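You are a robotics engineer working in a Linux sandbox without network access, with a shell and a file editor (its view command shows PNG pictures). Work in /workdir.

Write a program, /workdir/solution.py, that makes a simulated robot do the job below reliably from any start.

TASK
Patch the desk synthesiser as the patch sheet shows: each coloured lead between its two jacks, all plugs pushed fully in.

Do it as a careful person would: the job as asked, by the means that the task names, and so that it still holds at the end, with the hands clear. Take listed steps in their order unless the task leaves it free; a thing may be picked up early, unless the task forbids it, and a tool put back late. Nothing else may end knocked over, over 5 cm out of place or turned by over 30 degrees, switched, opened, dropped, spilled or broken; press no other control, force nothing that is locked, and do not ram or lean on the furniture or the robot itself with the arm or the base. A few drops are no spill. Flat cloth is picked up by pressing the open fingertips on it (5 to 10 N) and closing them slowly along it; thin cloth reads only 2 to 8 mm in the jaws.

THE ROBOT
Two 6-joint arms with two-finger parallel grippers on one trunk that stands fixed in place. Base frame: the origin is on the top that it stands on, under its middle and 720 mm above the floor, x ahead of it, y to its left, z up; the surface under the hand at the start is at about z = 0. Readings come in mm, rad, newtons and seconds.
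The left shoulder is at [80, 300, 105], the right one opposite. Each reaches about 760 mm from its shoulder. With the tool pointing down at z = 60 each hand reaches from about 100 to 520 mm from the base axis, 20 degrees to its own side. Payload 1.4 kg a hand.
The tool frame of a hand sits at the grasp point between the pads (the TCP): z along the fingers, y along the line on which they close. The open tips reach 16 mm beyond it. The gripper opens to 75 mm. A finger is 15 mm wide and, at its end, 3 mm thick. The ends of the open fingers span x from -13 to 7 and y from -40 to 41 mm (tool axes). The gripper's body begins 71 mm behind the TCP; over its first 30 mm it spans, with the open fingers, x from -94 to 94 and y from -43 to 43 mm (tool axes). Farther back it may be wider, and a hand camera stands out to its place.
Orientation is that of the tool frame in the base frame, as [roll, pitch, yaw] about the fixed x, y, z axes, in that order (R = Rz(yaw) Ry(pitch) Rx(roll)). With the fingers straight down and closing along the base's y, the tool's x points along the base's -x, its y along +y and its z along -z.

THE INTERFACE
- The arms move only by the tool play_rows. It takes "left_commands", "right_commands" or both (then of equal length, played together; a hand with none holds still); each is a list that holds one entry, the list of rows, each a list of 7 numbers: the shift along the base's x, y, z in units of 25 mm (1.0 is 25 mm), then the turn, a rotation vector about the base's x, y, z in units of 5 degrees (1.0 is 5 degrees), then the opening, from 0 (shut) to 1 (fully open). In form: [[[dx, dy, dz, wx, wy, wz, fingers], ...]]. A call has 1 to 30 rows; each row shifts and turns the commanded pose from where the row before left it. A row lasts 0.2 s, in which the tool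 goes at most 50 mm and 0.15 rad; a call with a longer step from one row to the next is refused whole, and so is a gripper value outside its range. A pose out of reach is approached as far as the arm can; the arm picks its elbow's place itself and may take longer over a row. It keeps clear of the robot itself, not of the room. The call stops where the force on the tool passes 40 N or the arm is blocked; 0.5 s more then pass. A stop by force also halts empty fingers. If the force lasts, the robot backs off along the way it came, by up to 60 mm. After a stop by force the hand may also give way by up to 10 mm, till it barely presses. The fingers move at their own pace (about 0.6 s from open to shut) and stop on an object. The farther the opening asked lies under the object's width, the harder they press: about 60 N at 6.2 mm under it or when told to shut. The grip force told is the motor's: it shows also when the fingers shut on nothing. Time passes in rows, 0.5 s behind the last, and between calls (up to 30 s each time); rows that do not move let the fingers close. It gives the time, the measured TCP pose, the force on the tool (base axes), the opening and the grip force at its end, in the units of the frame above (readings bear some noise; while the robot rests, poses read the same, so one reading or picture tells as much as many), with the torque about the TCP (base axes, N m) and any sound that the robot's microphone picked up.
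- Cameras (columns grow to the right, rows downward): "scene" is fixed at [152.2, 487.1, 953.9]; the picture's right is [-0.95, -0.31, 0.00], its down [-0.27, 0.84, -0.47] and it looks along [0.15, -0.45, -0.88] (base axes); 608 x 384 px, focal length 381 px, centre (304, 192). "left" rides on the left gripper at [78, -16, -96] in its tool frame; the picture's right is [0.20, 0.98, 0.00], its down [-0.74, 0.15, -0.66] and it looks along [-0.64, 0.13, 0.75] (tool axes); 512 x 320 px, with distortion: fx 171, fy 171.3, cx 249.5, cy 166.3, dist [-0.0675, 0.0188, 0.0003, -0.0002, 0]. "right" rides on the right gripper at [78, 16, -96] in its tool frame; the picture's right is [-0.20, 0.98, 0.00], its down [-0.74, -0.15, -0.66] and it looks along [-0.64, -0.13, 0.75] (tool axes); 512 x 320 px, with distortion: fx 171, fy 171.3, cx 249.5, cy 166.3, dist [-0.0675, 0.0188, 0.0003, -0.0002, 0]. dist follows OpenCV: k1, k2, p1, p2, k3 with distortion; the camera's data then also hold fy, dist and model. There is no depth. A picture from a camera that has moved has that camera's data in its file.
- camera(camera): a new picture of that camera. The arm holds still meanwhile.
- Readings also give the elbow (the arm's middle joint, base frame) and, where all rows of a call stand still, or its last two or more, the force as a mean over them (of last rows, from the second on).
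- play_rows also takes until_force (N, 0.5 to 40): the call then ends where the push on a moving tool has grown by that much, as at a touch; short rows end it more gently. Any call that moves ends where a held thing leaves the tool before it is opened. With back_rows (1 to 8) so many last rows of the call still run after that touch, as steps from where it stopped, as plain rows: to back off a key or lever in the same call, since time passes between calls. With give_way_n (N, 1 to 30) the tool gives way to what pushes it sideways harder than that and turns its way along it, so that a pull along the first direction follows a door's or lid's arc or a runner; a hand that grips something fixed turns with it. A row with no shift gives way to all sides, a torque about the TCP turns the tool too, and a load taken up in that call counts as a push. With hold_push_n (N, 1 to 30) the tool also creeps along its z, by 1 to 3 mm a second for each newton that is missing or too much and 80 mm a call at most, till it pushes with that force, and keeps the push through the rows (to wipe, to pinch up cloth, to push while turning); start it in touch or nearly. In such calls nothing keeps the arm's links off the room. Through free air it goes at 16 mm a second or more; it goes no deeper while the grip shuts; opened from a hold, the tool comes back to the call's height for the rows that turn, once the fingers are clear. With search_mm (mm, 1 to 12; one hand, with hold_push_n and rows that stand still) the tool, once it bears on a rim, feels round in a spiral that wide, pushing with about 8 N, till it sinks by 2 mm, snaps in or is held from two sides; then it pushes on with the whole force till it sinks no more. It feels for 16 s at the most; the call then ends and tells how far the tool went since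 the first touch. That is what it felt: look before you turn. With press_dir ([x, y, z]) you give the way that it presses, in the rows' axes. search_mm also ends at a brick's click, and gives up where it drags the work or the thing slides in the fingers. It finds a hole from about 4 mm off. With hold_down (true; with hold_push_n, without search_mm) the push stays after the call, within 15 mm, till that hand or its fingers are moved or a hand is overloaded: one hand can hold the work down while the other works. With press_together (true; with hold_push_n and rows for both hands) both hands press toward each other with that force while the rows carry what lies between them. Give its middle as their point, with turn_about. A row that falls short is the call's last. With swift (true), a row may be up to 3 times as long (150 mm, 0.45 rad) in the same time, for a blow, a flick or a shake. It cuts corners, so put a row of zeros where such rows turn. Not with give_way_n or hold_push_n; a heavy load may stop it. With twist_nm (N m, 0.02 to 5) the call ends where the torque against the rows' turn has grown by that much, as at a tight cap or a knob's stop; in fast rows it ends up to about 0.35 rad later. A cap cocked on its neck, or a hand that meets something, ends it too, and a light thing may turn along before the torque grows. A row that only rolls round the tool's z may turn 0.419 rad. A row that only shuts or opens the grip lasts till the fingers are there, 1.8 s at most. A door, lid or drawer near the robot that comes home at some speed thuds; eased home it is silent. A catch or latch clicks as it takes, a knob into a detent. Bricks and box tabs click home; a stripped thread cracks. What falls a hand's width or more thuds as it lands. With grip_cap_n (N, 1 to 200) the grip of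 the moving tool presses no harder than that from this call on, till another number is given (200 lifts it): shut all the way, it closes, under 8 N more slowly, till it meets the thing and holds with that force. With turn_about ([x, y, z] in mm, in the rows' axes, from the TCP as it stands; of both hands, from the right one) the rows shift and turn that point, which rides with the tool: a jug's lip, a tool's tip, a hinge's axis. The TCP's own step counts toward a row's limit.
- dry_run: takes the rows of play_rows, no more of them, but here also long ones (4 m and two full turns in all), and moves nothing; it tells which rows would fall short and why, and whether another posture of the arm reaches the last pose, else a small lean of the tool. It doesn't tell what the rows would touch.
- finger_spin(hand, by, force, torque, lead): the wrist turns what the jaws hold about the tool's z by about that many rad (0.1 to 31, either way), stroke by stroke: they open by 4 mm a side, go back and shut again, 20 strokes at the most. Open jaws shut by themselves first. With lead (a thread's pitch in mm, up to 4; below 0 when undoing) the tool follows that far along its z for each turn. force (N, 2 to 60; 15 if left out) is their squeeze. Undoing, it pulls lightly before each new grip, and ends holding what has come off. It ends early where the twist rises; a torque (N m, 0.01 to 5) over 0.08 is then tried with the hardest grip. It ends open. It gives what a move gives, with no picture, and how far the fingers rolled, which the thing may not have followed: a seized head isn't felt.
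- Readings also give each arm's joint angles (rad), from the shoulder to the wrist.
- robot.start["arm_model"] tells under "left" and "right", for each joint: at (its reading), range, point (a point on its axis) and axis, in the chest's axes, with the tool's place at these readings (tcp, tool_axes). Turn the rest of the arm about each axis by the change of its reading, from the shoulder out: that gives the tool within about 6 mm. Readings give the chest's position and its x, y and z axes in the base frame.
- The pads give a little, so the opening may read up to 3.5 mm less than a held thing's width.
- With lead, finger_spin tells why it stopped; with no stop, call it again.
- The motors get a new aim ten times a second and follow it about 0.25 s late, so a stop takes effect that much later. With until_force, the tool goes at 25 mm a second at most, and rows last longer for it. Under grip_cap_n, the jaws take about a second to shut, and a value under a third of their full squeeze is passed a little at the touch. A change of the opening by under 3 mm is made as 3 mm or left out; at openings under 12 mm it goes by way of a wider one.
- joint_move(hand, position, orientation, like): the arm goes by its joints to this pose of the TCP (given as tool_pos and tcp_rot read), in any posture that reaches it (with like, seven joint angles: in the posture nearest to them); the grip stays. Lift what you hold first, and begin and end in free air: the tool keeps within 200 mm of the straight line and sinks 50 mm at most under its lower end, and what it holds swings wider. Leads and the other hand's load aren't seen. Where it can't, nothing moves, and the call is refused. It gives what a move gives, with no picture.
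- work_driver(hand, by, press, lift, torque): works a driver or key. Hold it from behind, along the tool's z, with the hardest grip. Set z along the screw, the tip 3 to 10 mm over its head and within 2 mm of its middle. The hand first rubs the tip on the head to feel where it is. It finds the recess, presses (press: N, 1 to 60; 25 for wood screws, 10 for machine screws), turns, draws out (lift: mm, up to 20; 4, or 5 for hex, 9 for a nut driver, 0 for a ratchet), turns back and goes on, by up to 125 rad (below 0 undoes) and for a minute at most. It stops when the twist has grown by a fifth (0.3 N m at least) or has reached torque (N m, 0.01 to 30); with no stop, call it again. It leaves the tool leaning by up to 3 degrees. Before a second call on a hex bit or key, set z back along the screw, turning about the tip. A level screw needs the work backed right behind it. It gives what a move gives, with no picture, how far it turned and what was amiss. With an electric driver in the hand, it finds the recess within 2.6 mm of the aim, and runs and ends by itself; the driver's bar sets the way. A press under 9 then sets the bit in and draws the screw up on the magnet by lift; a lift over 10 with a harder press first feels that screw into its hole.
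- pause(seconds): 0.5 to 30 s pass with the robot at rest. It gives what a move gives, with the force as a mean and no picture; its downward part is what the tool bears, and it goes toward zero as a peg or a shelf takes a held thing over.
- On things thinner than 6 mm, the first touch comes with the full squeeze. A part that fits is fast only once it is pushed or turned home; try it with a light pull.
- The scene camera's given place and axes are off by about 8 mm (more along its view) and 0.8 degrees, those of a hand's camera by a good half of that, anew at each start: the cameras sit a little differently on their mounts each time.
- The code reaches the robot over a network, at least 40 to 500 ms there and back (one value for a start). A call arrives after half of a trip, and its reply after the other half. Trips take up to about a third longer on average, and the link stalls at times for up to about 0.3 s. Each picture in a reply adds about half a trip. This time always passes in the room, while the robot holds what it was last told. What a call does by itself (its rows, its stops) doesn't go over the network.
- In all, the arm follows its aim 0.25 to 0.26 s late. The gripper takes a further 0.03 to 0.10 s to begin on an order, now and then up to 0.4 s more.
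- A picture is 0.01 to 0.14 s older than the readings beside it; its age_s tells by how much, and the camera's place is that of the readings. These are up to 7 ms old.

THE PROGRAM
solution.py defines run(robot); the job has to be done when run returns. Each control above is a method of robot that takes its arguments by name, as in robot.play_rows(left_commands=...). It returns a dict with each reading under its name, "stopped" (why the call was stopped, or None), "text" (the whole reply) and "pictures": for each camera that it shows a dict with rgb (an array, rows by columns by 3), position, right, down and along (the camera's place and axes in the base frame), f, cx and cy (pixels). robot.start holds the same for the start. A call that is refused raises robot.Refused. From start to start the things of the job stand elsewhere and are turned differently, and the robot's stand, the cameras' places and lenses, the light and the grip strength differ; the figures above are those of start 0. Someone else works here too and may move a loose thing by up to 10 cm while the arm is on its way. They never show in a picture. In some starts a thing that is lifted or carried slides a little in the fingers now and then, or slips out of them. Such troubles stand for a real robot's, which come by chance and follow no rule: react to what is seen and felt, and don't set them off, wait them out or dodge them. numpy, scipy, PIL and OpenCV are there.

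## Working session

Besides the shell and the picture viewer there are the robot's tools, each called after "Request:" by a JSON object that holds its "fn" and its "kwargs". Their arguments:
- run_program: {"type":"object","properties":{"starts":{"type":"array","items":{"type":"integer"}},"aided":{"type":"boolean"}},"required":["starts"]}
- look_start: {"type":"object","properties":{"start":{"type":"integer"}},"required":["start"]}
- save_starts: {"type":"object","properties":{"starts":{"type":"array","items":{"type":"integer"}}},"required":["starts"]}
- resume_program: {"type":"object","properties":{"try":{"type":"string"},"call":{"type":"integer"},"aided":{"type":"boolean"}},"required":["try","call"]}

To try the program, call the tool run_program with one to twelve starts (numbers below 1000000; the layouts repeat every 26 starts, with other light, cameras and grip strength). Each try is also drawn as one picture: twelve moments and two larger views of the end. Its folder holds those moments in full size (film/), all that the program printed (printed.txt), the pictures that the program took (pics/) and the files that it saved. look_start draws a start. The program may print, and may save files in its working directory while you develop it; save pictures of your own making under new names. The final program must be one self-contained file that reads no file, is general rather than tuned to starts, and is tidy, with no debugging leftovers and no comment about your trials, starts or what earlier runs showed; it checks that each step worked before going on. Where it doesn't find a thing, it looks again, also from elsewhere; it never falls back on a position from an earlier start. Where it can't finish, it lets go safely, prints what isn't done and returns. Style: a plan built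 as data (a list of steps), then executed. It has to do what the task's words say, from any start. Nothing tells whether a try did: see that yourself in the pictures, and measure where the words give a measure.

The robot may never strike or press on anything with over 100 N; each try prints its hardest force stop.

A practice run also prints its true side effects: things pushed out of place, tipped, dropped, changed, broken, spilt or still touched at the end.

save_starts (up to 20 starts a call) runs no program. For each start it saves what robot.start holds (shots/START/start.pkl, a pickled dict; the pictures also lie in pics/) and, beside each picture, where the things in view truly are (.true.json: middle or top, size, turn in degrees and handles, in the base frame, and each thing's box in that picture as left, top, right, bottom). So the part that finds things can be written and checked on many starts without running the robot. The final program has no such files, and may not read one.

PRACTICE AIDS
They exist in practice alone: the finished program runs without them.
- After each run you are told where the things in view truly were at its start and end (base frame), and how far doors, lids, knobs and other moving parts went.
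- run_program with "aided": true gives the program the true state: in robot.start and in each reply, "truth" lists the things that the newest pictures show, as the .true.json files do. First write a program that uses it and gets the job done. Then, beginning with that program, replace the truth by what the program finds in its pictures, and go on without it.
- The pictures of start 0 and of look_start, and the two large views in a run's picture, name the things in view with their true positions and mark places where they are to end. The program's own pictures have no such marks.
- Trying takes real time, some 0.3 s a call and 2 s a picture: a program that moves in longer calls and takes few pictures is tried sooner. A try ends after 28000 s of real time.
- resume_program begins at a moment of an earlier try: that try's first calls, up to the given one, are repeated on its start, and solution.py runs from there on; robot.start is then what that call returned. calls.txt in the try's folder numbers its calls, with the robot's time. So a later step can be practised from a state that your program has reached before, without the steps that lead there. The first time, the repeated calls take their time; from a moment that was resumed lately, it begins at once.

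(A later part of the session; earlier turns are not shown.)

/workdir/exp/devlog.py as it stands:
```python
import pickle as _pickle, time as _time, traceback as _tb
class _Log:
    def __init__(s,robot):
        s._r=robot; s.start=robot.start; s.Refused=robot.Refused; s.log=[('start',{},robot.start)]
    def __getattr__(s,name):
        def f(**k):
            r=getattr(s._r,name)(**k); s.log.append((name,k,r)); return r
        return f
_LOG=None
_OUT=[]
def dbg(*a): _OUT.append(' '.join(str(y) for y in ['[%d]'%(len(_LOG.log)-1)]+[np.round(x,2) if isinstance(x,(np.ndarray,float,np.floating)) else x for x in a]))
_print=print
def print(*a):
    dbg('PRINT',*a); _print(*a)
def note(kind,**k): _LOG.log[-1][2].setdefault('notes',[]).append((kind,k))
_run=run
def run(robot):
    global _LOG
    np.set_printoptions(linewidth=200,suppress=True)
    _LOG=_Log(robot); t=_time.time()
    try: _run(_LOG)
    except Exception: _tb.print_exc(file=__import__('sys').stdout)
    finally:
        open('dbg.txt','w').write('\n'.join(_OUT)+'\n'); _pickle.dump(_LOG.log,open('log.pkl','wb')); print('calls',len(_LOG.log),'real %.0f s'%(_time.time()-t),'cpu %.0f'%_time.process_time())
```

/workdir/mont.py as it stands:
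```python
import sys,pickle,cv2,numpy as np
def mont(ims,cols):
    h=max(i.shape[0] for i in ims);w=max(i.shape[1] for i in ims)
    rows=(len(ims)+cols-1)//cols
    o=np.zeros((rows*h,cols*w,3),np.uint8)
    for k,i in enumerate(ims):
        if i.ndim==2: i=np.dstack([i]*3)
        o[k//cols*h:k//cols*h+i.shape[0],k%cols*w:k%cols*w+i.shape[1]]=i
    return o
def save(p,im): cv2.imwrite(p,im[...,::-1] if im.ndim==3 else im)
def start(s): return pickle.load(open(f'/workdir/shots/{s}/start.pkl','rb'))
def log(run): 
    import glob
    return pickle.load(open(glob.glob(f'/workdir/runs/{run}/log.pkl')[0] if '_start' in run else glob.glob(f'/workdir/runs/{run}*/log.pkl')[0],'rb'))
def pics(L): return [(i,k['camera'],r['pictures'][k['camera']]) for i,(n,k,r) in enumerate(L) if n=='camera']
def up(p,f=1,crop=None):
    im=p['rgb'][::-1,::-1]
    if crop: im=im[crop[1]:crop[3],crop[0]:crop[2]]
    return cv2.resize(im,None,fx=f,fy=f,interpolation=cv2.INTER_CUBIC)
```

View /workdir/tmp/v222.png

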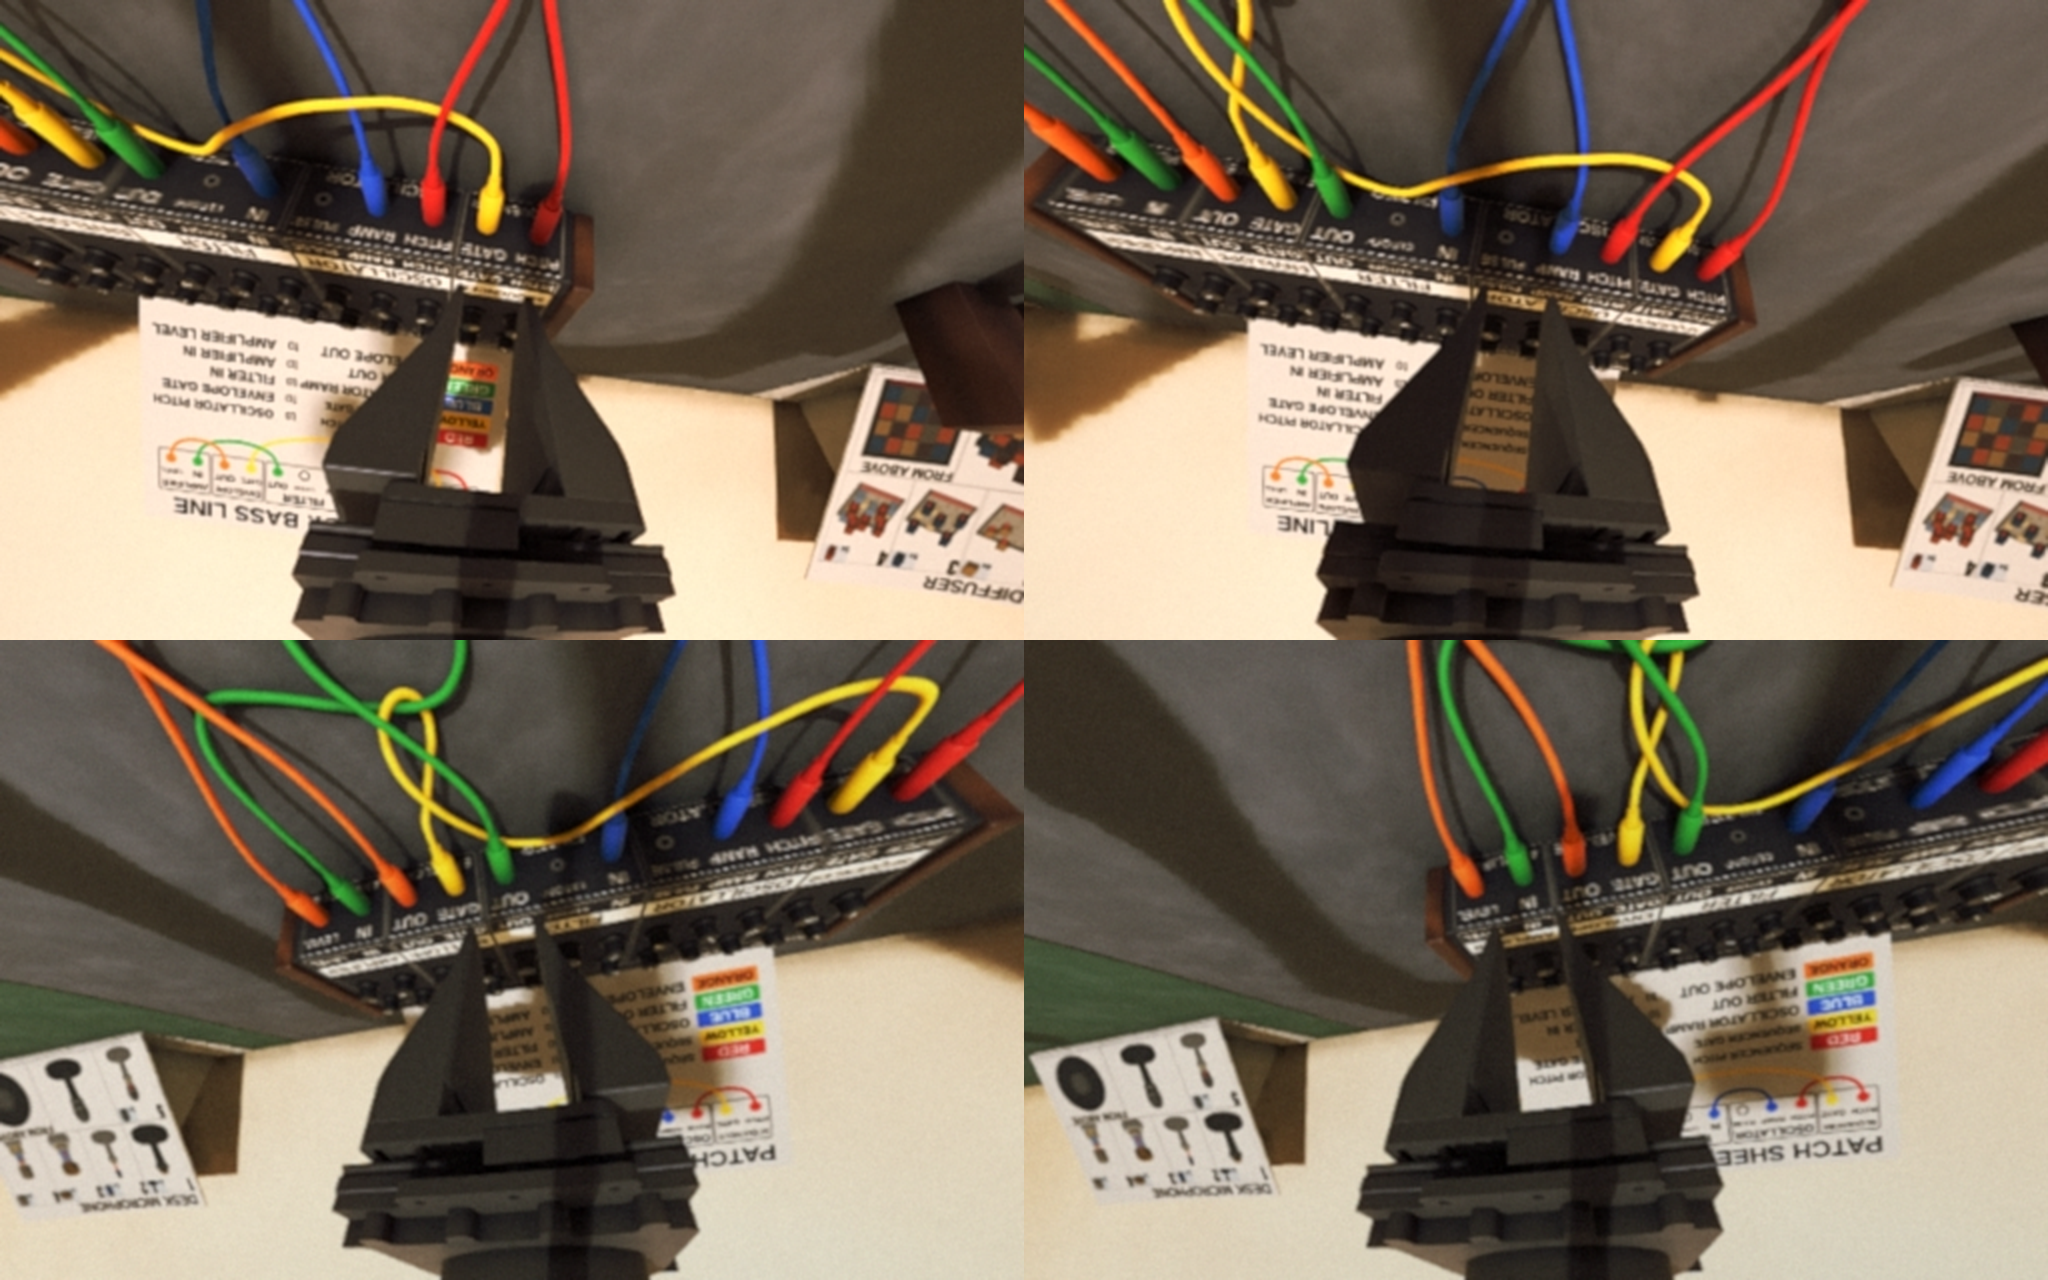

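```bash
cd /workdir; sed -n 1625,1903p solution.py
```

```text
    # Inserting.

    def check_hold(self, arm, colour, held, picture):
        """The plug's place in the fingers as the picture shows it, or None where it has slid too far."""
        place = arm.tool @ held
        upward = np.cross(unit(place[:3, 3] - picture.eye), place[:3, 1])
        (up, aside), score = picture.fit(colour, lambda values: moved(place, values @ [upward, place[:3, 1]]),
                                         np.zeros(2), (1.5, 1), np.array([3, 0.7]), rear_only=True)
        fitted = held @ pose(None, up * SLIDING_WAY / (upward @ place[:3, :3] @ SLIDING_WAY))
        return fitted if score > 0.7 and abs(up) < 4.5 and abs(aside) < 2 else None

    def release(self, insertion):
        """Eases off, opens and lifts the fingers clear of the plug."""
        arm = insertion.arm
        insertion.ease()
        arm.grip(PANEL_OPENING)
        arm.travel(insertion.clear_of(arm.tool), at_height(insertion.goal(-STAND_OFF), CARRY_HEIGHT), step=15)

    def insert(self, arm, colour, held, jack):
        """Takes the held plug to its jack and pushes it in. Tells whether it got in."""
        lean = min(INSERTING_LEANS, key=lambda lean: np.linalg.norm(usual_hold(lean)[:3, 0] - held[:3, 0]))
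        roll = self.jack_roll(arm, jack, lean)
        if roll is None:
            return False
        insertion = Insertion(arm, held, jack, roll, self.panel)
        self.carry_to(arm, colour, insertion.goal(-STAND_OFF))
        _, insertion.panel = self.sight_panel(arm)
        above = at_height(insertion.goal(-STAND_OFF), CARRY_HEIGHT)
        arm.travel(*[above] * (apart(above, arm.tool) > 15), insertion.goal(-STAND_OFF), step=15)
        sighting, insertion.panel = self.sight_panel(arm)
        insertion.held = self.check_hold(arm, colour, held, PlugPicture(sighting))
        while insertion.held is not None and arm.holds_plug and len(insertion.misses) < POKES:
            self.poked[jack] = self.seated[jack] = colour
            snapped = insertion.steer(likeliest_hole(insertion.misses)) and insertion.poke()
            if not snapped:
                _, panel = self.sight_panel(arm)
                if insertion.tip(panel)[0] < 5:
                    insertion.back_off(panel)
                    del self.seated[jack]
                    _, insertion.panel = self.sight_panel(arm)
                    continue
            if insertion.push_home(18, 21, snapped=snapped):
                self.firm.add(jack)
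            self.release(insertion)
            return True
        if not arm.holds_plug:
            raise Trouble(f"the {colour} plug slipped out of the fingers")
        return False

    def vacate(self, jack):
        self.seated.pop(jack, None)
        self.firm.discard(jack)
        self.home.pop(jack, None)

    def grip_in_jack(self, arm, jack, out):
        """Grips the plug that stands so far (mm) out of a jack."""
        self.look_at_jack(arm, jack, 0)
        insertion = Insertion(arm, usual_hold(), jack, self.jack_roll(arm, jack) or 0, self.sight_panel(arm)[1])
        arm.travel(insertion.clear_of(insertion.goal(PIN_LENGTH - out)), step=15)
        _, insertion.panel = self.sight_panel(arm)
        for _ in range(2):
            arm.shift(insertion.goal(PIN_LENGTH - out))
        arm.grip(0)
        arm.note_slack()
        _, insertion.panel = self.sight_panel(arm)
        insertion.held = between_fingers(inverse(arm.tool) @ insertion.panel @ jack_place(jack, PIN_LENGTH - out))
        if not arm.holds_plug:
            if arm.opening < 9:
                self.vacate(jack)
                self.poked.pop(jack, None)
            self.release(insertion)
            raise Trouble(f"the fingers found no plug in {JACK_NAMES[jack]}")
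        return insertion

    def reseat(self, jack, out):
        """Pushes home a plug that stands out of its jack. One that is past the snap needs less force."""
        insertion = self.grip_in_jack(self.arm_for(jack), jack, out)
        insertion.push_home(*(15, 18, 21, 24)[:1 if jack in self.firm and out < UNSNAPPED - 1.5 else 4])
        self.firm.add(jack)
        self.release(insertion)

    def replug(self, old, out, jack):
        """Takes a plug out of a jack and puts it into the same or another one."""
        arm, colour = self.arm_for(jack), self.seated[old]
        insertion = self.grip_in_jack(arm, old, out)
        if not insertion.pull_out():
            self.release(insertion)
            raise Trouble(f"the plug didn't come out of {JACK_NAMES[old]}")
        self.vacate(old)
        self.poked.pop(old, None)
        if not self.insert(arm, colour, insertion.held, jack):
            self.lay_down(arm, Plug(colour, arm.tool @ insertion.held), insertion.held, jack)

    # Checking.

    def arm_for(self, jack):
        arms = [arm for arm in self.arms if self.jack_roll(arm, jack) is not None]
        if not arms:
            raise Trouble(f"no hand reaches {JACK_NAMES[jack]}")
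        return max(arms, key=lambda arm: arm.outward * carry(self.panel, jack_point(jack))[1])

    def look_at_jack(self, arm, jack, aside):
        """Brings the hand above the jack, or so far (mm) to the arm's own side of that."""
        self.use(arm)
        self.rise(arm, CARRY_HEIGHT)
        place = jack_place(jack, -STAND_OFF, self.jack_roll(arm, jack) or 0, (arm.outward * aside, 0))
        goal = at_height(self.panel @ place @ inverse(usual_hold()), CARRY_HEIGHT)
        arm.fingers = PANEL_OPENING
        if apart(goal, arm.tool) > 10 and arm.reaches(goal):
            arm.travel(goal)

    def seating(self, picture, panel, jack):
        """How far (mm) the jack's plug stands out: infinite if it is gone, None if the picture doesn't tell."""
        colour = self.seated[jack]

        def placing(values):
            return panel @ jack_place(jack, PIN_LENGTH - values[0], 0, (values[1], 0))

        fits = [picture.fit(colour, placing, np.array([out, 0.0]), (3, 1), np.array([10, 1])) for out in (0, 8)]
        values, score = max(fits, key=lambda fit: fit[1])
        if score > 0.78 and abs(values[1]) < 3:
            return values[0]
        body = carry(placing((0, 0)), patch_of(range(-13, 0), range(-4, 5), 0))
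        return math.inf if picture.sample(picture.maps[colour], body, 1).mean() < 0.15 else None

    def inspect(self, arm, jacks):
        """What one picture from where the hand is tells of the jacks' plugs."""
        sighting, panel = self.sight_panel(arm)
        picture = PlugPicture(sighting)
        return [self.seating(picture, panel, jack) for jack in jacks]

    def stands_out(self, jack):
        """How far (mm) a jack's plug stands out, infinite if it is gone. Looks from more sides where needed."""
        arm = self.busy if self.jack_roll(self.busy, jack) is not None else self.arm_for(jack)
        verdicts = []
        for aside in (0, 40, -30):
            self.look_at_jack(arm, jack, aside)
            verdicts += self.inspect(arm, [jack])
            if verdicts[-1] not in (None, math.inf):
                return verdicts[-1]
        return math.inf if verdicts.count(math.inf) > 1 else 0 if jack in self.firm else UNSNAPPED

    def check_all(self):
        """Looks along the panel and forgets that a plug is home where it doesn't look so."""
        for first in range(0, len(JACK_NAMES), 3):
            jacks = [jack for jack in range(first, first + 3) if jack in self.home]
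            if jacks:
                arm = self.arm_for(first + 1)
                self.look_at_jack(arm, first + 1, 0)
                for jack, out in zip(jacks, self.inspect(arm, jacks)):
                    allowed = max(HOME_WITHIN, self.home[jack] + 0.7)
                    if (out is None or out > allowed) and self.stands_out(jack) > allowed:
                        del self.home[jack]

    # Putting it together.

    def fetch(self, colour, jack):
        """Takes a plug off the desk and puts it into a jack, or else moves it to where it is easier to take.

        A plug that lies before the panel goes first, since its cord would push it under the others.
        """
        plugs = [plug for plug in self.sure_plugs(colour) if len(self.grasps_tried(plug)) < 3] or self.search(colour, jack)
        plugs = [plug for plug in plugs if plug.score > SURE_SCORE and self.before_panel(plug.place)
                 and len(self.grasps_tried(plug)) < 3] or plugs
        cost, plug, grasp, target = self.choose(plugs, self.targets(jack))
        clearest = max(plugs, key=lambda plug: plug.score - 0.05 * len(self.grasps_tried(plug)))
        if cost > AWKWARD + self.drags[colour] and self.drag(plug or clearest, jack, cost):
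            return
        if plug is None:
            raise Trouble(f"no hand can take the {colour} plug")
        held = self.pick(plug, grasp)
        if held is not None:
            self.lift(grasp.arm, plug)
            if target is None or not self.insert(grasp.arm, colour, held, target):
                self.lay_down(grasp.arm, plug, held, jack)

    def connect(self, colour, jack):
        """Looks and acts in turn until a plug of the colour is seen to be home in the jack."""
        self.seated.update({other: colour for other in self.poked if self.poked[other] == colour
                            and (other == jack or other not in self.patch[colour])})
        if self.troubled:  # a pull on a cord may have moved the synthesiser
            self.look_at_jack(self.arm_for(jack), jack, 0)
            self.sight_panel(self.busy)
        pushes = 0
        for _ in range(8):
            spares = [other for other in self.seated if self.seated[other] == colour and other not in self.patch[colour]]
            now = next((other for other in [jack] + spares if other in self.seated), None)
            out = math.inf if now is None else self.stands_out(now)
            if now == jack and out <= HOME_WITHIN + min(pushes, 1):
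                self.home[jack] = out
                return
            if self.late:
                break
            if now is None:
                self.fetch(colour, jack)
            elif out == math.inf:
                self.vacate(now)
            elif now == jack and pushes < 2:
                pushes += 1
                self.reseat(jack, out)
            else:
                pushes = 0
                self.replug(now, out, jack)
        raise Trouble(f"the {colour} plug didn't go into {JACK_NAMES[jack]}")

    def let_go(self):
        """After a trouble: stops pressing, sets down what a hand carries, opens it and lifts it."""
        for arm in self.arms:
            arm.relax()
            low = at_height(arm.tool, 25)
            if arm.holds_plug and arm.tool[2, 3] > 60 and self.clearance(low, GRIP_OPENING) > 5 and arm.reaches(low):
                arm.travel(low, step=15)
            if arm.fingers < PANEL_OPENING:
                arm.grip(PANEL_OPENING)
            self.rise(arm, CARRY_HEIGHT)
            arm.aim = arm.reading

    def connections(self):
        """The colours and jacks in a good order: leads that lie near the panel and uncovered first."""
        def rank(colour):
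            plugs = [plug for plug in self.loose if plug.colour == colour]
            return min((10 * max(plug.clutter - 0.15, 0) + (2 - len(plugs)) / 4
                        + math.dist(plug.place[:3, 3], carry(self.panel, (-100, 0, 0))) / 500 for plug in plugs), default=3)

        order = []
        for colour in sorted(self.patch, key=rank):
            side = sum(carry(inverse(self.panel), plug.place[:3, 3])[1] for plug in self.loose if plug.colour == colour)
            order += [(colour, jack) for jack in sorted(self.patch[colour], reverse=bool(side < 0))]
        return [(colour, jack) for colour, jack in order if jack not in self.home]


# ---------------------------------------------------------------- the plan

Step = namedtuple("Step", "name action arguments")


def preparing_plan(job):
    plan = [Step(f"park the {arm.side} arm", job.park, (arm,)) for arm in job.arms]
    for arm in job.arms:
        plan += [Step(f"measure the {arm.side} fingers", job.measure_fingers, (arm,)),
                 Step(f"measure the {arm.side} arm", job.measure_arm, (arm,))]
    return plan + [Step("read the sheet", job.read_sheet, ()), Step("look over the desk", job.survey, ())]


def patching_plan(job):
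    """A step for each plug that isn't home yet."""
    return [Step(f"{colour} lead into {JACK_NAMES[jack]}", job.connect, (colour, jack))
            for colour, jack in job.connections()]


def attempt(job, step, tries=3):
    """Carries out a step, letting go and beginning anew after a trouble. Tells whether it worked."""
    for _ in range(tries):
        try:
            if job.troubled:
                job.let_go()
            step.action(*step.arguments)
            job.troubled = False
            return True
        except Trouble as trouble:
            print(f"{step.name}: {trouble}")
            job.troubled = True
    return False


def run(robot):
    job = Job(robot)
    undone = next(([step] for step in preparing_plan(job) if not attempt(job, step)), [])
    if not undone:
        for _ in range(6):
            for step in patching_plan(job) + [Step("check all plugs", job.check_all, ())]:
                if not job.late:
                    attempt(job, step)
            undone = patching_plan(job)
            if job.late or not undone:
                break
    for arm in job.arms:
        attempt(job, Step(f"clear the {arm.side} hand", job.park, (arm,)))
    print("Not done: " + "; ".join(step.name for step in undone) if undone else "The synthesiser is patched.")
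```

```bash
cd /workdir; ls; ls src; cat mk.sh; ls -t tmp | head -30; ls runs/028_start24; tail -25 runs/028_start24/printed.txt | cut -c1-250; cat src/*dbg* 2>/dev/null | head -120
```

```text
__pycache__
ed.py
exp
geo.py
lib.py
mk.sh
mkfinal.py
mont.py
pics
runs
shots
solution.py
src
src_014
src_017
src_018
src_020
src_020b
src_021
src_022
src_024
src_025
src_027
src_028
src_029
start0
tmp
00_head.py
10_geometry.py
20_panel.py
30_fingers.py
40_plugs.py
45_sheet.py
50_chain.py
60_arm.py
70_bench.py
75_insertion.py
80_job.py
90_run.py
#!/bin/bash
# dev build: mk.sh [experiment]
cd /workdir; python3 - "$@" <<'P'
import glob,sys
parts=[open(f).read().strip('\n') for f in sorted(glob.glob('src/*.py'))+sys.argv[1:]+['exp/devlog.py']]
open('solution.py','w').write('\n\n\n'.join(parts)+'\n')
P
python3 -m py_compile solution.py
v222.png
v205.png
final_029.py
state_027_start24_228.pkl
a.png
state_025_start112_166.pkl
state_025_start112_140.pkl
far.txt
q.py
e22b.py
vp.py
e22.py
h6.npy
h5.pkl
holds.pkl
ev.pkl
sub.pkl
set.pkl
hov.npy
layouts.png
b.png
cams.pkl
r.txt
reg1.pkl
panel.npy
sc2.png
sc1.png
sc0.png
calls.txt
dbg.txt
film
film.png
log.pkl
pics
printed.txt
solution.py
The synthesiser is patched.
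calls 396 real 2083 s cpu 113
```

```bash
cd /workdir; cat exp/devlog.py; ls exp; cat lib.py | head -120; tail -60 runs/028_start24/dbg.txt | cut -c1-260
```

```text
import pickle as _pickle, time as _time, traceback as _tb
class _Log:
    def __init__(s,robot):
        s._r=robot; s.start=robot.start; s.Refused=robot.Refused; s.log=[('start',{},robot.start)]
    def __getattr__(s,name):
        def f(**k):
            r=getattr(s._r,name)(**k); s.log.append((name,k,r)); return r
        return f
_LOG=None
_OUT=[]
def dbg(*a): _OUT.append(' '.join(str(y) for y in ['[%d]'%(len(_LOG.log)-1)]+[np.round(x,2) if isinstance(x,(np.ndarray,float,np.floating)) else x for x in a]))
_print=print
def print(*a):
    dbg('PRINT',*a); _print(*a)
def note(kind,**k): _LOG.log[-1][2].setdefault('notes',[]).append((kind,k))
_run=run
def run(robot):
    global _LOG
    np.set_printoptions(linewidth=200,suppress=True)
    _LOG=_Log(robot); t=_time.time()
    try: _run(_LOG)
    except Exception: _tb.print_exc(file=__import__('sys').stdout)
    finally:
        open('dbg.txt','w').write('\n'.join(_OUT)+'\n'); _pickle.dump(_LOG.log,open('log.pkl','wb')); print('calls',len(_LOG.log),'real %.0f s'%(_time.time()-t),'cpu %.0f'%_time.process_time())
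aims.py
blocked.py
body.py
brief.py
cal1.py
cal2.py
cal3.py
col.py
cordt.py
dead.py
deep.py
det.py
devlog.py
downs.py
dragt.py
drift.py
dry.py
dry2.py
ev.py
ev1.py
evshow.py
far.py
feet.py
final.py
fing.py
first.sh
fitpanel.py
foc.py
fric.py
gaps.py
gather.py
head.py
hist.py
hoist.py
holds.py
holds2.py
holds3.py
holds4.py
holds5.py
holds6.py
holds7.py
hov.py
hyst.py
jacks.py
keys.py
kin.py
layouts.py
lead.py
leans.py
mkres.py
mkres2.py
mkset.py
mount1.py
multi.py
off2.py
offline.py
oor.py
ov.py
ovl.py
plates.py
plugdim.py
pokes.py
pokes2.py
ps.py
push.py
reach.py
reg1.py
replay.py
resumed.py
rolls.py
rows.py
sh1.py
sh2.py
show.py
side.py
slid.py
stats.py
stiff.py
stuck.py
sub.py
sweeps.py
top.py
tr.py
track.py
under.py
import glob, time
for f in sorted(glob.glob('/workdir/src/*.py')): exec(compile(open(f).read(),f,'exec'))
from mont import *
[304] aimed -6 [0. 0.] [-7.84  1.64 -2.47]
[305] aimed -3 [0. 0.] [-2.53 -0.28  0.48]
[306] aimed 0.5 [0. 0.] [-0.9   0.91 -0.8 ]
[307] aimed 1.5 [0. 0.] [ 2.09 -0.54  0.19]
[308] press [15 16] [11.05 -2.52  2.91] [-10.   -0.7   3.1] 
[309] stuck [ 9.51 -0.23  2.16] 9.0
[310] press [13.05 18.  ] [10.98 -2.24  2.82] [-9.2 -0.3  4.7] 
[311] press [12.98 21.  ] [10.86 -2.14  2.83] [-7.3 -0.1  2.3] 
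[312] press [8.16 0.  ] [ 9.41 -0.64  1.67] [ 0.5 -0.1  3.1] 
[315] seating 2 [6.17 1.19] 0.93
[322] gripped 10.6 [-2.54 -0.   11.92] [-2.24  0.   12.82]
[323] press [ 9.83 15.  ] [12.02 -1.39  0.88] [-7.2 -0.1  2.9] 
[324] press [14.02 18.  ] [16.51 -1.44  0.64] [-7.3 -1.   1.3] snap
[325] press [18.51 13.  ] [16.69 -1.64  0.61] [-10.4  -0.4   3. ] 
[326] press [13.99  0.  ] [14.83  0.01 -0.1 ] [ 1.8 -0.8  1.2] 
[329] seating 2 [ 0.03 -0.06] 0.96
[329] STEP orange lead into AMPLIFIER LEVEL
[334] right sees o0.85/0.04+0(489,-380,22) o0.85/0.06+0(505,-417,22)
[334] take orange [ 489.54 -380.04] 22.2 right (False, 28, 0, 0, 28.0) 0.02 11
[336] right sees o0.88/0.02+0(505,-417,23) o0.87/0.03+0(488,-380,23)
[339] touch 0.53 [0.2 0.1 7.2]
[339] down [ 0.52 -0.05  0.56] 0.53
[346] hold [-0.78  0.11] 0.96 10.3
[347] aimed -9 [0. 0.] [-10.33  -1.44  -3.12]
[348] aimed -6 [0. 0.] [-5.75  1.26  0.85]
[349] aimed -3 [0. 0.] [-3.55 -0.9   0.38]
[350] aimed 0.5 [0. 0.] [ 0.42 -0.15 -1.08]
[351] press [15 16] [17.08 -2.19  1.66] [-8.8  0.1  0.5] snap
[352] press [19.08 13.  ] [16.81 -2.31  0.96] [-11.2  -1.1   3.2] 
[353] press [14.11  0.  ] [13.83 -0.37  0.15] [0.1 0.3 0.8] 
[356] seating 11 [1.48 0.44] 0.96
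[356] STEP orange lead into ENVELOPE OUT
[358] right sees o0.86/0.01+0(405,-355,-36)
[358] take orange [ 405.2  -355.04] -36.01 right (False, 28, 0, 0, 28.0) -0.3 9
[360] right sees o0.88/0.00+0(404,-356,-35)
[363] touch 0.04 [-3.6  1.1  6. ]
[363] down [ 0.23 -0.65  0.04] 0.04
[369] hold [-0.8  0.2] 0.96 10.3
[370] aimed -9 [0. 0.] [-8.89 -0.32 -1.64]
[371] aimed -6 [0. 0.] [-7.35  0.03  0.  ]
[372] aimed -3 [0. 0.] [-4.72 -0.72 -0.19]
[373] aimed 0.5 [0. 0.] [ 1.55 -0.64 -0.01]
[374] press [15 16] [16.94 -2.38  1.75] [-10.1  -1.7  -0.3] snap
[375] press [18.94 13.  ] [16.57 -2.46  1.15] [-11.7  -1.2   2.3] 
[376] press [13.87  0.  ] [14.13 -0.85  0.46] [-1.3  0.1  1.5] 
[379] seating 9 [1.19 0.2 ] 0.96
[379] STEP check all plugs
[384] seating 0 [ 2.16 -0.57] 0.95
[384] seating 1 [ 0.56 -0.43] 0.96
[384] seating 2 [0.43 0.15] 0.96
[386] seating 3 [ 0.86 -0.07] 0.92
[386] seating 5 [0.52 0.16] 0.92
[388] seating 7 [ 0.68 -0.  ] 0.96
[388] seating 8 [0.86 0.4 ] 0.95
[393] seating 9 [1.54 0.03] 0.96
[393] seating 10 [1.08 0.26] 0.95
[393] seating 11 [1.56 0.32] 0.96
[393] STEP clear the left hand
[393] STEP clear the right hand
[395] PRINT The synthesiser is patched.
```

```bash
cd /workdir; cat exp/final.py; echo ------; cat exp/deep.py; echo -----; cat exp/replay.py; echo ----; cat exp/offline.py | head -60; python3 - <<'P'
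import pickle
L=pickle.load(open('runs/028_start24/log.pkl','rb'))
r=L[-3][2]; print(r.keys())
for n,k,r in L[::-1]:
    if r.get('truth'): print(r['truth'][:3]); break
P
```

```text
import sys,glob,re; sys.path.insert(0,'/workdir'); sys.path.insert(0,'/workdir/exp')
from lib import *
np.set_printoptions(linewidth=200,suppress=True,precision=1)
# per seating measurement: truth of the plug against its neighbours
for d in sorted(glob.glob(f'/workdir/runs/{sys.argv[1]}*')):
    run=d.split('/')[-1]; L=log(run)
    for line in open(d+'/dbg.txt'):
        m=re.match(r'\[(\d+)\] seating (\d+) \[\s*(\S+)\s+(\S+?)\s*\] (\S+)',line)
        if not m: continue
        i,j,out,sc=int(m[1]),int(m[2]),float(m[3]),float(m[5])
        if not(float(sys.argv[2])<out<float(sys.argv[3]) and sc>.78): continue
        T=L[i][2].get('truth') or []
        s=[t for t in T if t['name']=='desk synthesiser']
        if not s: print(run,i,j,out,'no synth'); continue
        P=pose(about_z((s[0]['yaw']+180)%180-90),(*s[0]['centre'][:2],0))@pose(None,(-66,0,0))
        q=[(carry(inverse(P),t['centre']),t) for t in T if t['name'].endswith('plug') and t['centre'][2]>24]
        print(run[4:],i,'jack',j,'out',out,'|',*['%d:(%.1f,%.1f,%.0f t%.0f y%.0f)'%(round(5.5-p[1]/32),-11.5-p[0],p[1]-jack_point(round(5.5-p[1]/32))[1],p[2],t['tilt'],t['yaw']-s[0]['yaw']) for p,t in sorted(q,key=lambda a:-a[0][1]) if abs(round(5.5-p[1]/32)-j)<3])
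------
import sys,re,glob; sys.path.insert(0,'/workdir')
from lib import *
T=[];rows=[]
for d in sorted(glob.glob('/workdir/runs/01[789]_*')+glob.glob('/workdir/runs/02*')):
    try: lines=open(d+'/dbg.txt').read().split('\n')
    except: continue
    cal=[l for l in lines if ' cal ' in l]
    if not cal: continue
    p=[float(x) for x in cal[-1].rsplit('[',1)[1].strip(']\n').split()]
    panel=pose(about_z(p[5]),p[:3]); done=set()
    for i,l in enumerate(lines):
        m=re.match(r'\[(\d+)\] touch (\S+)',l)
        if m: T.append(float(m[2]))
        m=re.match(r'\[(\d+)\] take (\w+) \[(.*?)\] (\S+)',l)
        if m:
            xy=carry(inverse(panel),[*map(float,m[3].split()),0])
            nxt=next((x for x in lines[i+1:] if re.search('PRINT|hold|take',x)),'')
            if m[2] in done and xy[0]>30: rows.append((round(xy[0]),round(xy[1]),d.split('/')[-1],m[1],m[2],nxt[:90]))
            if 'hold' in nxt: done.add(m[2])
T=np.array(T); print(len(T),np.percentile(T,[0,1,5,50,95,98,99,100]),np.sort(T)[-15:])
for r in sorted(rows): print(r)
-----
import sys; sys.path.insert(0,'/workdir')
from lib import *
np.set_printoptions(linewidth=200,suppress=True,precision=1)
class R: pass
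def replay(r):
    L=log(r); rb=R(); rb.start=L[0][2]; A={s:Arm(rb,s) for s in ('left','right')}; Q={}; panel=None
    for i,h,p in pics(L):
        a=A[h]; a.take(L[i-1][2]); v=View(p); q=Q[i]=a.joints_at(v.told@inverse(a.told_mount),a.joints)
        for k,n in L[i][2].get('notes',[]):
            if k=='cal':
                a.fits.append((q,Fit(*n['fit'])))
                if panel is None: P=v.told@inverse(n['fit'][0]); panel=pose(about_z(heading_of(P[:3,0])),(*P[:2,3],0))
            if k=='tips':
                for sd in (1,-1): a.tips.append((v,fingertip(sd,n['opening']),find_fingertip(v,a.told_mount,sd,n['opening'])))
    panel,worst=calibrate(list(A.values()),panel)
    return L,A,panel,worst,{i:(View(p),A[h].true_pose(Q[i])@A[h].mount,[k for k,n in L[i][2].get('notes',[])]) for i,h,p in pics(L)}
if __name__=='__main__':
  D={}
  for r in ('011_start9','011_start18','011_start24','010_start5'):
    t=time.time(); L,A,panel,worst,V=replay(r); print(r,twist_of(panel)*[1,1,1,57,57,57],'%.1f %.1fs'%(worst,time.time()-t)); D[r]=(panel,{i:(v.rgb,c,k) for i,(v,c,k) in V.items()})
    for i,(v,c,k) in V.items():
        if 'survey' in k:
            TR=[t for t in L[i][2]['truth'] if 'plug' in t['name']]
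            print('  ',i,*[min(((p.place[:3,3]-t['centre'])[:2] for t in TR),key=np.linalg.norm) for p in find_plugs(v,c,HUES,c[:3,3]+[90,0,0],300) if p.score>.82])
  pickle.dump(D,open('tmp/cams.pkl','wb'))
----
import sys; sys.path.insert(0,'/workdir'); sys.path.insert(0,'/workdir/exp')
from lib import *
import lib
from layouts import things
class R: pass
J={'red':(0,2),'yellow':(8,1),'blue':(3,5),'green':(10,7),'orange':(11,9)}
for s in (2,6,7,10,12,24):
    rb=R(); rb.start=start(s); job=Job(rb); T=things(s)
    sy=[t for t in T if t['name']=='desk synthesiser'][0]
    job.panel=pose(about_z((sy['yaw']+180)%180-90),(*sy['centre'][:2],0))@pose(None,(-66,0,0))
    for c in J:
        P=[Plug(c,lying(*t['centre'][:2],t['yaw']+90),.95,0) for t in T if t['name']==c+' plug']
        t=time.time(); ch=job.choose(P,J[c][0]); t=time.time()-t
        cord=np.vstack([carry(e.place,np.outer(np.arange(60,210,20),(-1,0,0))) for e in P])
        print(s,c,ch and (ch.plug.place[:2,3],ch.grasp.arm.side,ch.grasp[1:],ch.jack,round(job.grasp_gap(ch.plug.place,ch.grasp))),'cord',round(job.case_distance(cord).min()),'%.2fs'%t,[ (job.jack_roll(job.arms[0],j),job.jack_roll(job.arms[1],j)) for j in J[c]])
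        if s==24 and c=='red':
            x,y,_=carry(inverse(job.panel),ch.plug.place[:3,3]); y=max(y,292)
            print([job.arms[0].reaches(job.panel@g) for g in (hand_pose(min(x,90),y,290,0,60),hand_pose(-40,y,220,0,45),hand_pose(-55,y-30,105,0,28))])
            t=time.time(); S=job.laying_spots(ch.plug.place[:3,3],ch.plug); print(len(S),time.time()-t,[(round(a,1),b[:2,3].round(),round(heading_of(b[:3,0]))) for a,b,n in S[:5]])
dict_keys(['stopped', 'text', 'taken', 'truth', 'pictures', 'notes'])
[{'name': 'red patch lead', 'centre': [229.0, 167.0, 23.0], 'corners': [[161.0, 123.0, 15.0], [160.0, 120.0, 23.0], [314.0, 165.0, 30.0], [310.0, 229.0, 29.0]], 'top_z': 47.0}, {'name': 'red plug', 'centre': [334.0, 230.0, 30.0], 'size': [12.0, 12.0, 51.0], 'yaw': -87.0, 'tilt': 91, 'foot_top_z': [22.0, 37.0]}, {'name': 'red plug', 'centre': [338.0, 166.0, 30.0], 'size': [12.0, 12.0, 51.0], 'yaw': 93.0, 'tilt': 90, 'foot_top_z': [22.0, 38.0]}]
```

```bash
cd /workdir; cat > exp/resid.py <<'P'
import sys,glob,pickle,re
import numpy as np
np.set_printoptions(linewidth=200,suppress=True,precision=1)
def resid(P):
    P=np.array(P,float); w=np.ones(len(P))
    for _ in range(6):
        k=np.polyfit(P[:,1],P[:,0],1,w=w); r=np.polyval(k,P[:,1])-P[:,0]; w=1/np.sqrt(1+(np.maximum(r,0)/0.5)**4)
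    return r*np.cos(np.arctan(k[0]))
if __name__=='__main__':
  allr=[]
  for d in sorted(glob.glob('runs/02[0-8]_*')):
    try: L=pickle.load(open(d+'/log.pkl','rb'))
    except Exception: continue
    if 'is patched' not in open(d+'/printed.txt').read(): continue
    seen={}
    dbg=open(d+'/dbg.txt').read()
    m=re.findall(r'\[(\d+)\] STEP check all',dbg)
    if not m: continue
    for n,k,r in L[int(m[-1]):]:
        for t in r.get('truth') or []:
            if t['name'].endswith('plug') and t['centre'][2]>24: seen[(t['name'],round(t['centre'][1]/1))]=t
    T=[]
    for t in seen.values():
        if all(abs(t['centre'][1]-u['centre'][1])>10 for u in T): T.append(t)
    T.sort(key=lambda t:-t['centre'][1])
    if len(T)<6: continue
    r=resid([t['centre'][:2] for t in T]); allr+=list(r)
    print(d[5:],len(T),r,'<<<' if r.max()>0.95 else '')
  allr=np.array(allr); print(len(allr),np.histogram(allr,[-2,-1,-.5,0,.5,.75,1,1.25,1.5,2,3,9]))
P
python3 exp/resid.py
```

```text
020_start0 10 [ 0.4  0.1 -0.1 -0.5  0.   0.5  0.2 -0.1 -0.4  0.3] 
020_start13 10 [ 0. -0. -0. -0. -0. -0.  1.  1. -0. -0.] <<<
020_start16 10 [-0.   0.6  0.3  0.  -0.6 -0.3  0.4  0.1 -0.2  0.5] 
020_start17 10 [-0.1  0.4  0.   0.6 -0.4 -0.3  0.2 -0.2  0.2  0.8] 
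020_start19 10 [-0.   0.3 -0.2  0.1 -0.1 -0.3  0.   0.4 -0.2  0.2] 
020_start20 10 [ 0.7  0.4  0.  -0.3  0.  -0.7  0.   0.7  0.3  1. ] <<<
020_start22 10 [ 0.2 -0.1 -0.4  0.4 -0.1  0.4  0.1 -0.1 -0.4  0.3] 
020_start25 10 [-0.1  0.   0.1 -0.  -0.  -0.1 -0.   0.1 -0.   0. ] 
020_start4 10 [-0.2  0.4  0.1 -0.2  0.2 -0.4  0.3 -0.  -0.3  0.4] 
020_start8 10 [ 1.2  0.8  0.1 -0.1 -0.1  0.  -0.4  1.3  0.6  0.2] <<<
021_start28 10 [-0.2  0.3 -0.3  0.2  0.  -0.1  0.4 -0.2  0.3 -0.3] 
021_start31 10 [-0. -0. -0.  1. -0. -0.  0.  0.  0.  0.] <<<
021_start33 10 [ 1. -0. -0. -0.  0.  0. -0. -0.  1. -0.] <<<
021_start34 10 [-0.4  0.5  0.3  0.1 -0.2 -0.5  0.4  0.3  0.  -0.1] 
021_start38 10 [ 0.2  0.1  0.  -0.1 -0.3 -0.5  0.3  0.2  0.1  0. ] 
021_start44 10 [ 0.3  0.4 -0.4 -0.3 -0.1  0.1  0.3  0.3  0.4 -0.5] 
021_start46 10 [-0.2  0.3 -0.3  0.2  0.2  0.2 -0.3  0.1 -0.3  0.2] 
021_start48 10 [-0. -0. -0.  0.  0.  0. -0.  0. -0. -0.] 
021_start49 10 [ 0.3 -0.4  0.   0.3  0.1 -0.3  0.1  0.4 -0.3  0.1] 
021_start50 10 [ 0.6 -0.2 -0.   0.2 -0.4  0.   0.2  0.4 -0.4  0.8] 
021_start51 10 [-0.   0.2  0.2  1.4 -0.5 -0.2 -0.2  0.   0.1  0.3] <<<
022_start31 10 [ 1.4  0.5 -0.3 -0.2  0.2  0.4  0.6 -0.3 -0.1  1.1] <<<
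022_start34 10 [ 0.4  0.1 -0.1 -0.4  0.1 -0.4  0.3  0.1 -0.2  0.6] 
022_start36 10 [ 0.   0.5  0.1 -0.4 -0.2 -0.1  0.6  0.1 -0.3  0.2] 
022_start49 10 [ 0.2 -0.2  0.3 -0.2 -0.2 -0.1  0.3 -0.2  0.4 -0.1] 
022_start50 10 [ 0.3 -0.2  0.3 -0.2 -0.2 -0.2  0.3 -0.1  0.4 -0.1] 
022_start51 10 [ 0.8 -0.3 -0.1  0.   0.1  0.1  0.3  0.2  0.3 -0.7] 
022_start52 10 [ 0.   0.3 -0.4 -0.2  0.4 -0.1  0.2  0.4 -0.3 -0. ] 
022_start53 10 [ 0.3  0.1 -0.1 -0.3  0.2 -0.2 -0.4  0.4  0.2  0.9] 
022_start55 10 [-0.3  0.4  0.2 -0.1  0.3 -0.2 -0.4  0.3 -0.   0.7] 
022_start56 10 [ 0.5 -0.3 -0.   0.2 -0.4  0.1  0.3  0.5 -0.3 -0. ] 
022_start58 10 [ 0.4 -0.3 -0.   0.2 -0.4  0.2  0.4 -0.3 -0.   0.1] 
022_start61 10 [-0.2  0.2 -0.3  0.2  0.1  0.1  0.6  0.1 -0.4  0. ] 
023_start63 10 [ 0.2  0.4 -0.3  0.  -0.4  0.1  0.4 -0.3 -0.   0.2] 
023_start64 10 [ 0.  -0.3  0.3 -0.   0.3 -0.4  0.3 -0.  -0.4  0.3] 
023_start65 10 [-0.2 -0.3  0.6  0.5  0.3  0.1 -0.1 -0.2 -0.3  0.6] 
023_start66 10 [-0.2  0.9  0.1  0.2  0.4 -0.3 -0.2 -0.1  0.   0.2] 
023_start67 10 [-0.2  0.3  0.6  0.  -0.2 -0.3 -0.   0.4 -0.1  0.2] 
023_start68 10 [ 0.   0.3 -0.4 -0.2  0.4 -0.1  0.2  0.4 -0.3 -0. ] 
023_start69 10 [ 0.2  0.2  0.2 -0.8  0.1  0.1  0.1  0.1 -0.  -0. ] 
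023_start70 10 [-0.4 -0.1  0.1  0.4 -0.   0.5  0.7 -0.   0.2 -0.5] 
024_start101 10 [ 0.3  0.1 -0.1 -0.4  0.3 -0.3 -0.4  0.4  0.2 -0. ] 
024_start102 10 [-0. -0. -0. -0. -0. -0. -0. -0. -0. -0.] 
024_start103 10 [-0.2  0.   0.4 -0.2  0.4 -0.1  0.1 -0.5  0.9  0.1] 
024_start111 10 [ 0.7 -0.2 -0.2 -0.   0.2  0.4  0.6 -0.3 -0.2  0.9] 
024_start80 10 [ 0.6 -0.2  0.   0.2 -0.4 -0.1  0.1  0.3  0.5 -0.3] 
024_start83 10 [-0.3 -0.1  0.2  0.4 -0.2  0.2  0.4 -0.3 -0.1  0.1] 
024_start88 10 [-0.2  0.2  0.3 -0.3  0.2 -0.3  0.   0.2  0.6 -0.3] 
024_start90 10 [ 0.3  0.1 -0.1 -0.3  0.2 -0.2 -0.4  0.4  0.2 -0. ] 
024_start92 10 [ 0.2  0.1 -0.1 -0.2 -0.4  0.3  0.2  0.1 -0.  -0.1] 
024_start97 10 [-0.4  0.3  0.1 -0.2  0.3 -0.2  0.5  0.2 -0.  -0.3] 
024_start98 10 [ 0.1 -0.  -0.2 -0.3  0.5  0.2  0.1 -0.   0.8 -0.3] 
024_start99 10 [-0.2  0.5  0.1 -0.3 -0.   1.3 -0.1  0.5  0.1 -0.2] <<<
025_start106 10 [ 0.3 -0.1 -0.5  0.   0.2  0.3 -0.1  0.5  0.1 -0.4] 
025_start109 10 [-0.2  0.3 -0.3  0.2  0.  -0.1  0.4 -0.1  0.3 -0.3] 
025_start114 10 [ 0.5 -0.2  0.3 -0.3 -0.3  0.4 -0.1  0.2 -0.3  0.2] 
025_start120 10 [ 0.3 -0.3  0.2 -0.4  0.4  0.2 -0.4  0.   0.4 -0.1] 
025_start123 10 [ 0.1 -0.3  0.3 -0.1  0.2  1.4  0.1 -0.3  0.3 -0.1] <<<
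025_start124 10 [-0.2  0.4  0.1 -0.2  0.2 -0.4  0.3 -0.  -0.3  0.4] 
025_start125 10 [ 0.1  0.4 -0.4 -0.2  0.3 -0.2 -0.   0.3  0.5 -0.3] 
025_start127 10 [ 0.2 -0.1 -0.4  0.3 -0.1  0.4  0.1 -0.2 -0.3  0.3] 
025_start128 10 [ 1.  -0.  -0.  -0.  -0.1  0.  -0.   2.  -0.   1. ] <<<
025_start129 10 [ 0.8 -0.4  0.6  0.6 -0.6  0.2  0.2  0.   0.  -0.2] 
025_start99 10 [ 0.5 -0.3 -0.   0.2 -0.2  0.3 -0.4 -0.2  0.1  0.4] 
026_start112 10 [ 0.5 -0.1  0.4 -0.2 -0.3 -0.4  0.   0.5 -0.1  0.4] 
027_start112 10 [ 0.2  0.1 -0.1 -0.3  0.3 -0.  -0.2 -0.4  0.4  0.2] 
027_start138 10 [ 0.2  0.1 -0.1 -0.2 -0.4  0.4  0.2  0.1 -0.  -0.1] 
027_start164 10 [-0.  0.  0.  0. -0.  0. -0. -0. -0.  0.] 
027_start32 10 [ 0.  -0.3  0.3 -0.   0.1  0.4 -0.  -0.4  0.2 -0.1] 
027_start33 10 [ 0.2 -0.2  0.3 -0.2 -0.2 -0.2  0.3 -0.2  0.4 -0.1] 
027_start34 10 [-0.2  0.1  0.3 -0.3  0.3 -0.   0.2 -0.4 -0.1  0.2] 
027_start6 10 [-0.2  0.3 -0.3  0.2 -0.  -0.1  0.4  0.8  0.2 -0.4] 
027_start60 10 [-0.3 -0.3  0.5  0.4  0.3  0.1  0.  -0.  -0.1 -0.2] 
027_start7 10 [-0.2 -0.   0.2  0.3 -0.4 -0.   0.2  1.3  0.5 -0.3] <<<
027_start8 10 [ 0.   0.   0.   0.  -0.1 -0.  -0.1  0.9 -0.1  0.9] 
027_start86 10 [ 0.   0.4 -0.2  0.1 -0.2 -0.4 -0.1  0.3  0.7  0. ] 
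028_start102 10 [ 0.3 -0.1 -0.4  0.3 -0.3  0.1 -0.2  0.5  0.1 -0.2] 
028_start128 10 [ 1.7  0.2 -0.3  1.1  0.  -0.1  0.4 -0.2  0.3 -0.2] <<<
028_start13 10 [ 0.2  0.1 -0.  -0.2 -0.5  0.3  0.1 -0.  -0.1  0.7] 
028_start16 10 [ 0.1  0.4 -0.2  1.1 -0.1 -0.4 -0.1  0.3  0.7  0. ] <<<
028_start24 10 [ 0.5  0.  -0.4  0.1  0.1  0.2 -0.3  0.2 -0.3  0.2] 
028_start32 10 [ 0.4 -0.2  0.2 -0.4  0.2 -0.1  0.3 -0.3 -0.1  0.3] 
028_start4 10 [-0.   0.4 -0.2  0.1 -0.1 -0.3  0.   0.4 -0.2  0.2] 
028_start42 10 [ 1. -0. -0. -0. -0. -0. -0.  0.  0.  0.] <<<
028_start50 10 [ 0.1  0.4 -0.4 -0.1  0.5  0.1 -0.6  0.7 -0.   0.3] 
028_start58 10 [ 1.8 -0.1 -0.1 -0.   0.   0.2  0.2  0.3  0.3 -0.7] <<<
028_start6 10 [-0.   0.4 -0.2  0.2 -0.1 -0.3  0.1  0.5 -0.2  0.2] 
028_start76 10 [ 0.6  0.1 -0.4  0.  -0.  -0.1  0.4 -0.2  0.3 -0.2] 
880 (array([  0,  11, 399, 400,  35,  22,   4,   6,   3,   0,   0]), array([-2. , -1. , -0.5,  0. ,  0.5,  0.8,  1. ,  1.2,  1.5,  2. ,  3. ,  9. ]))
```

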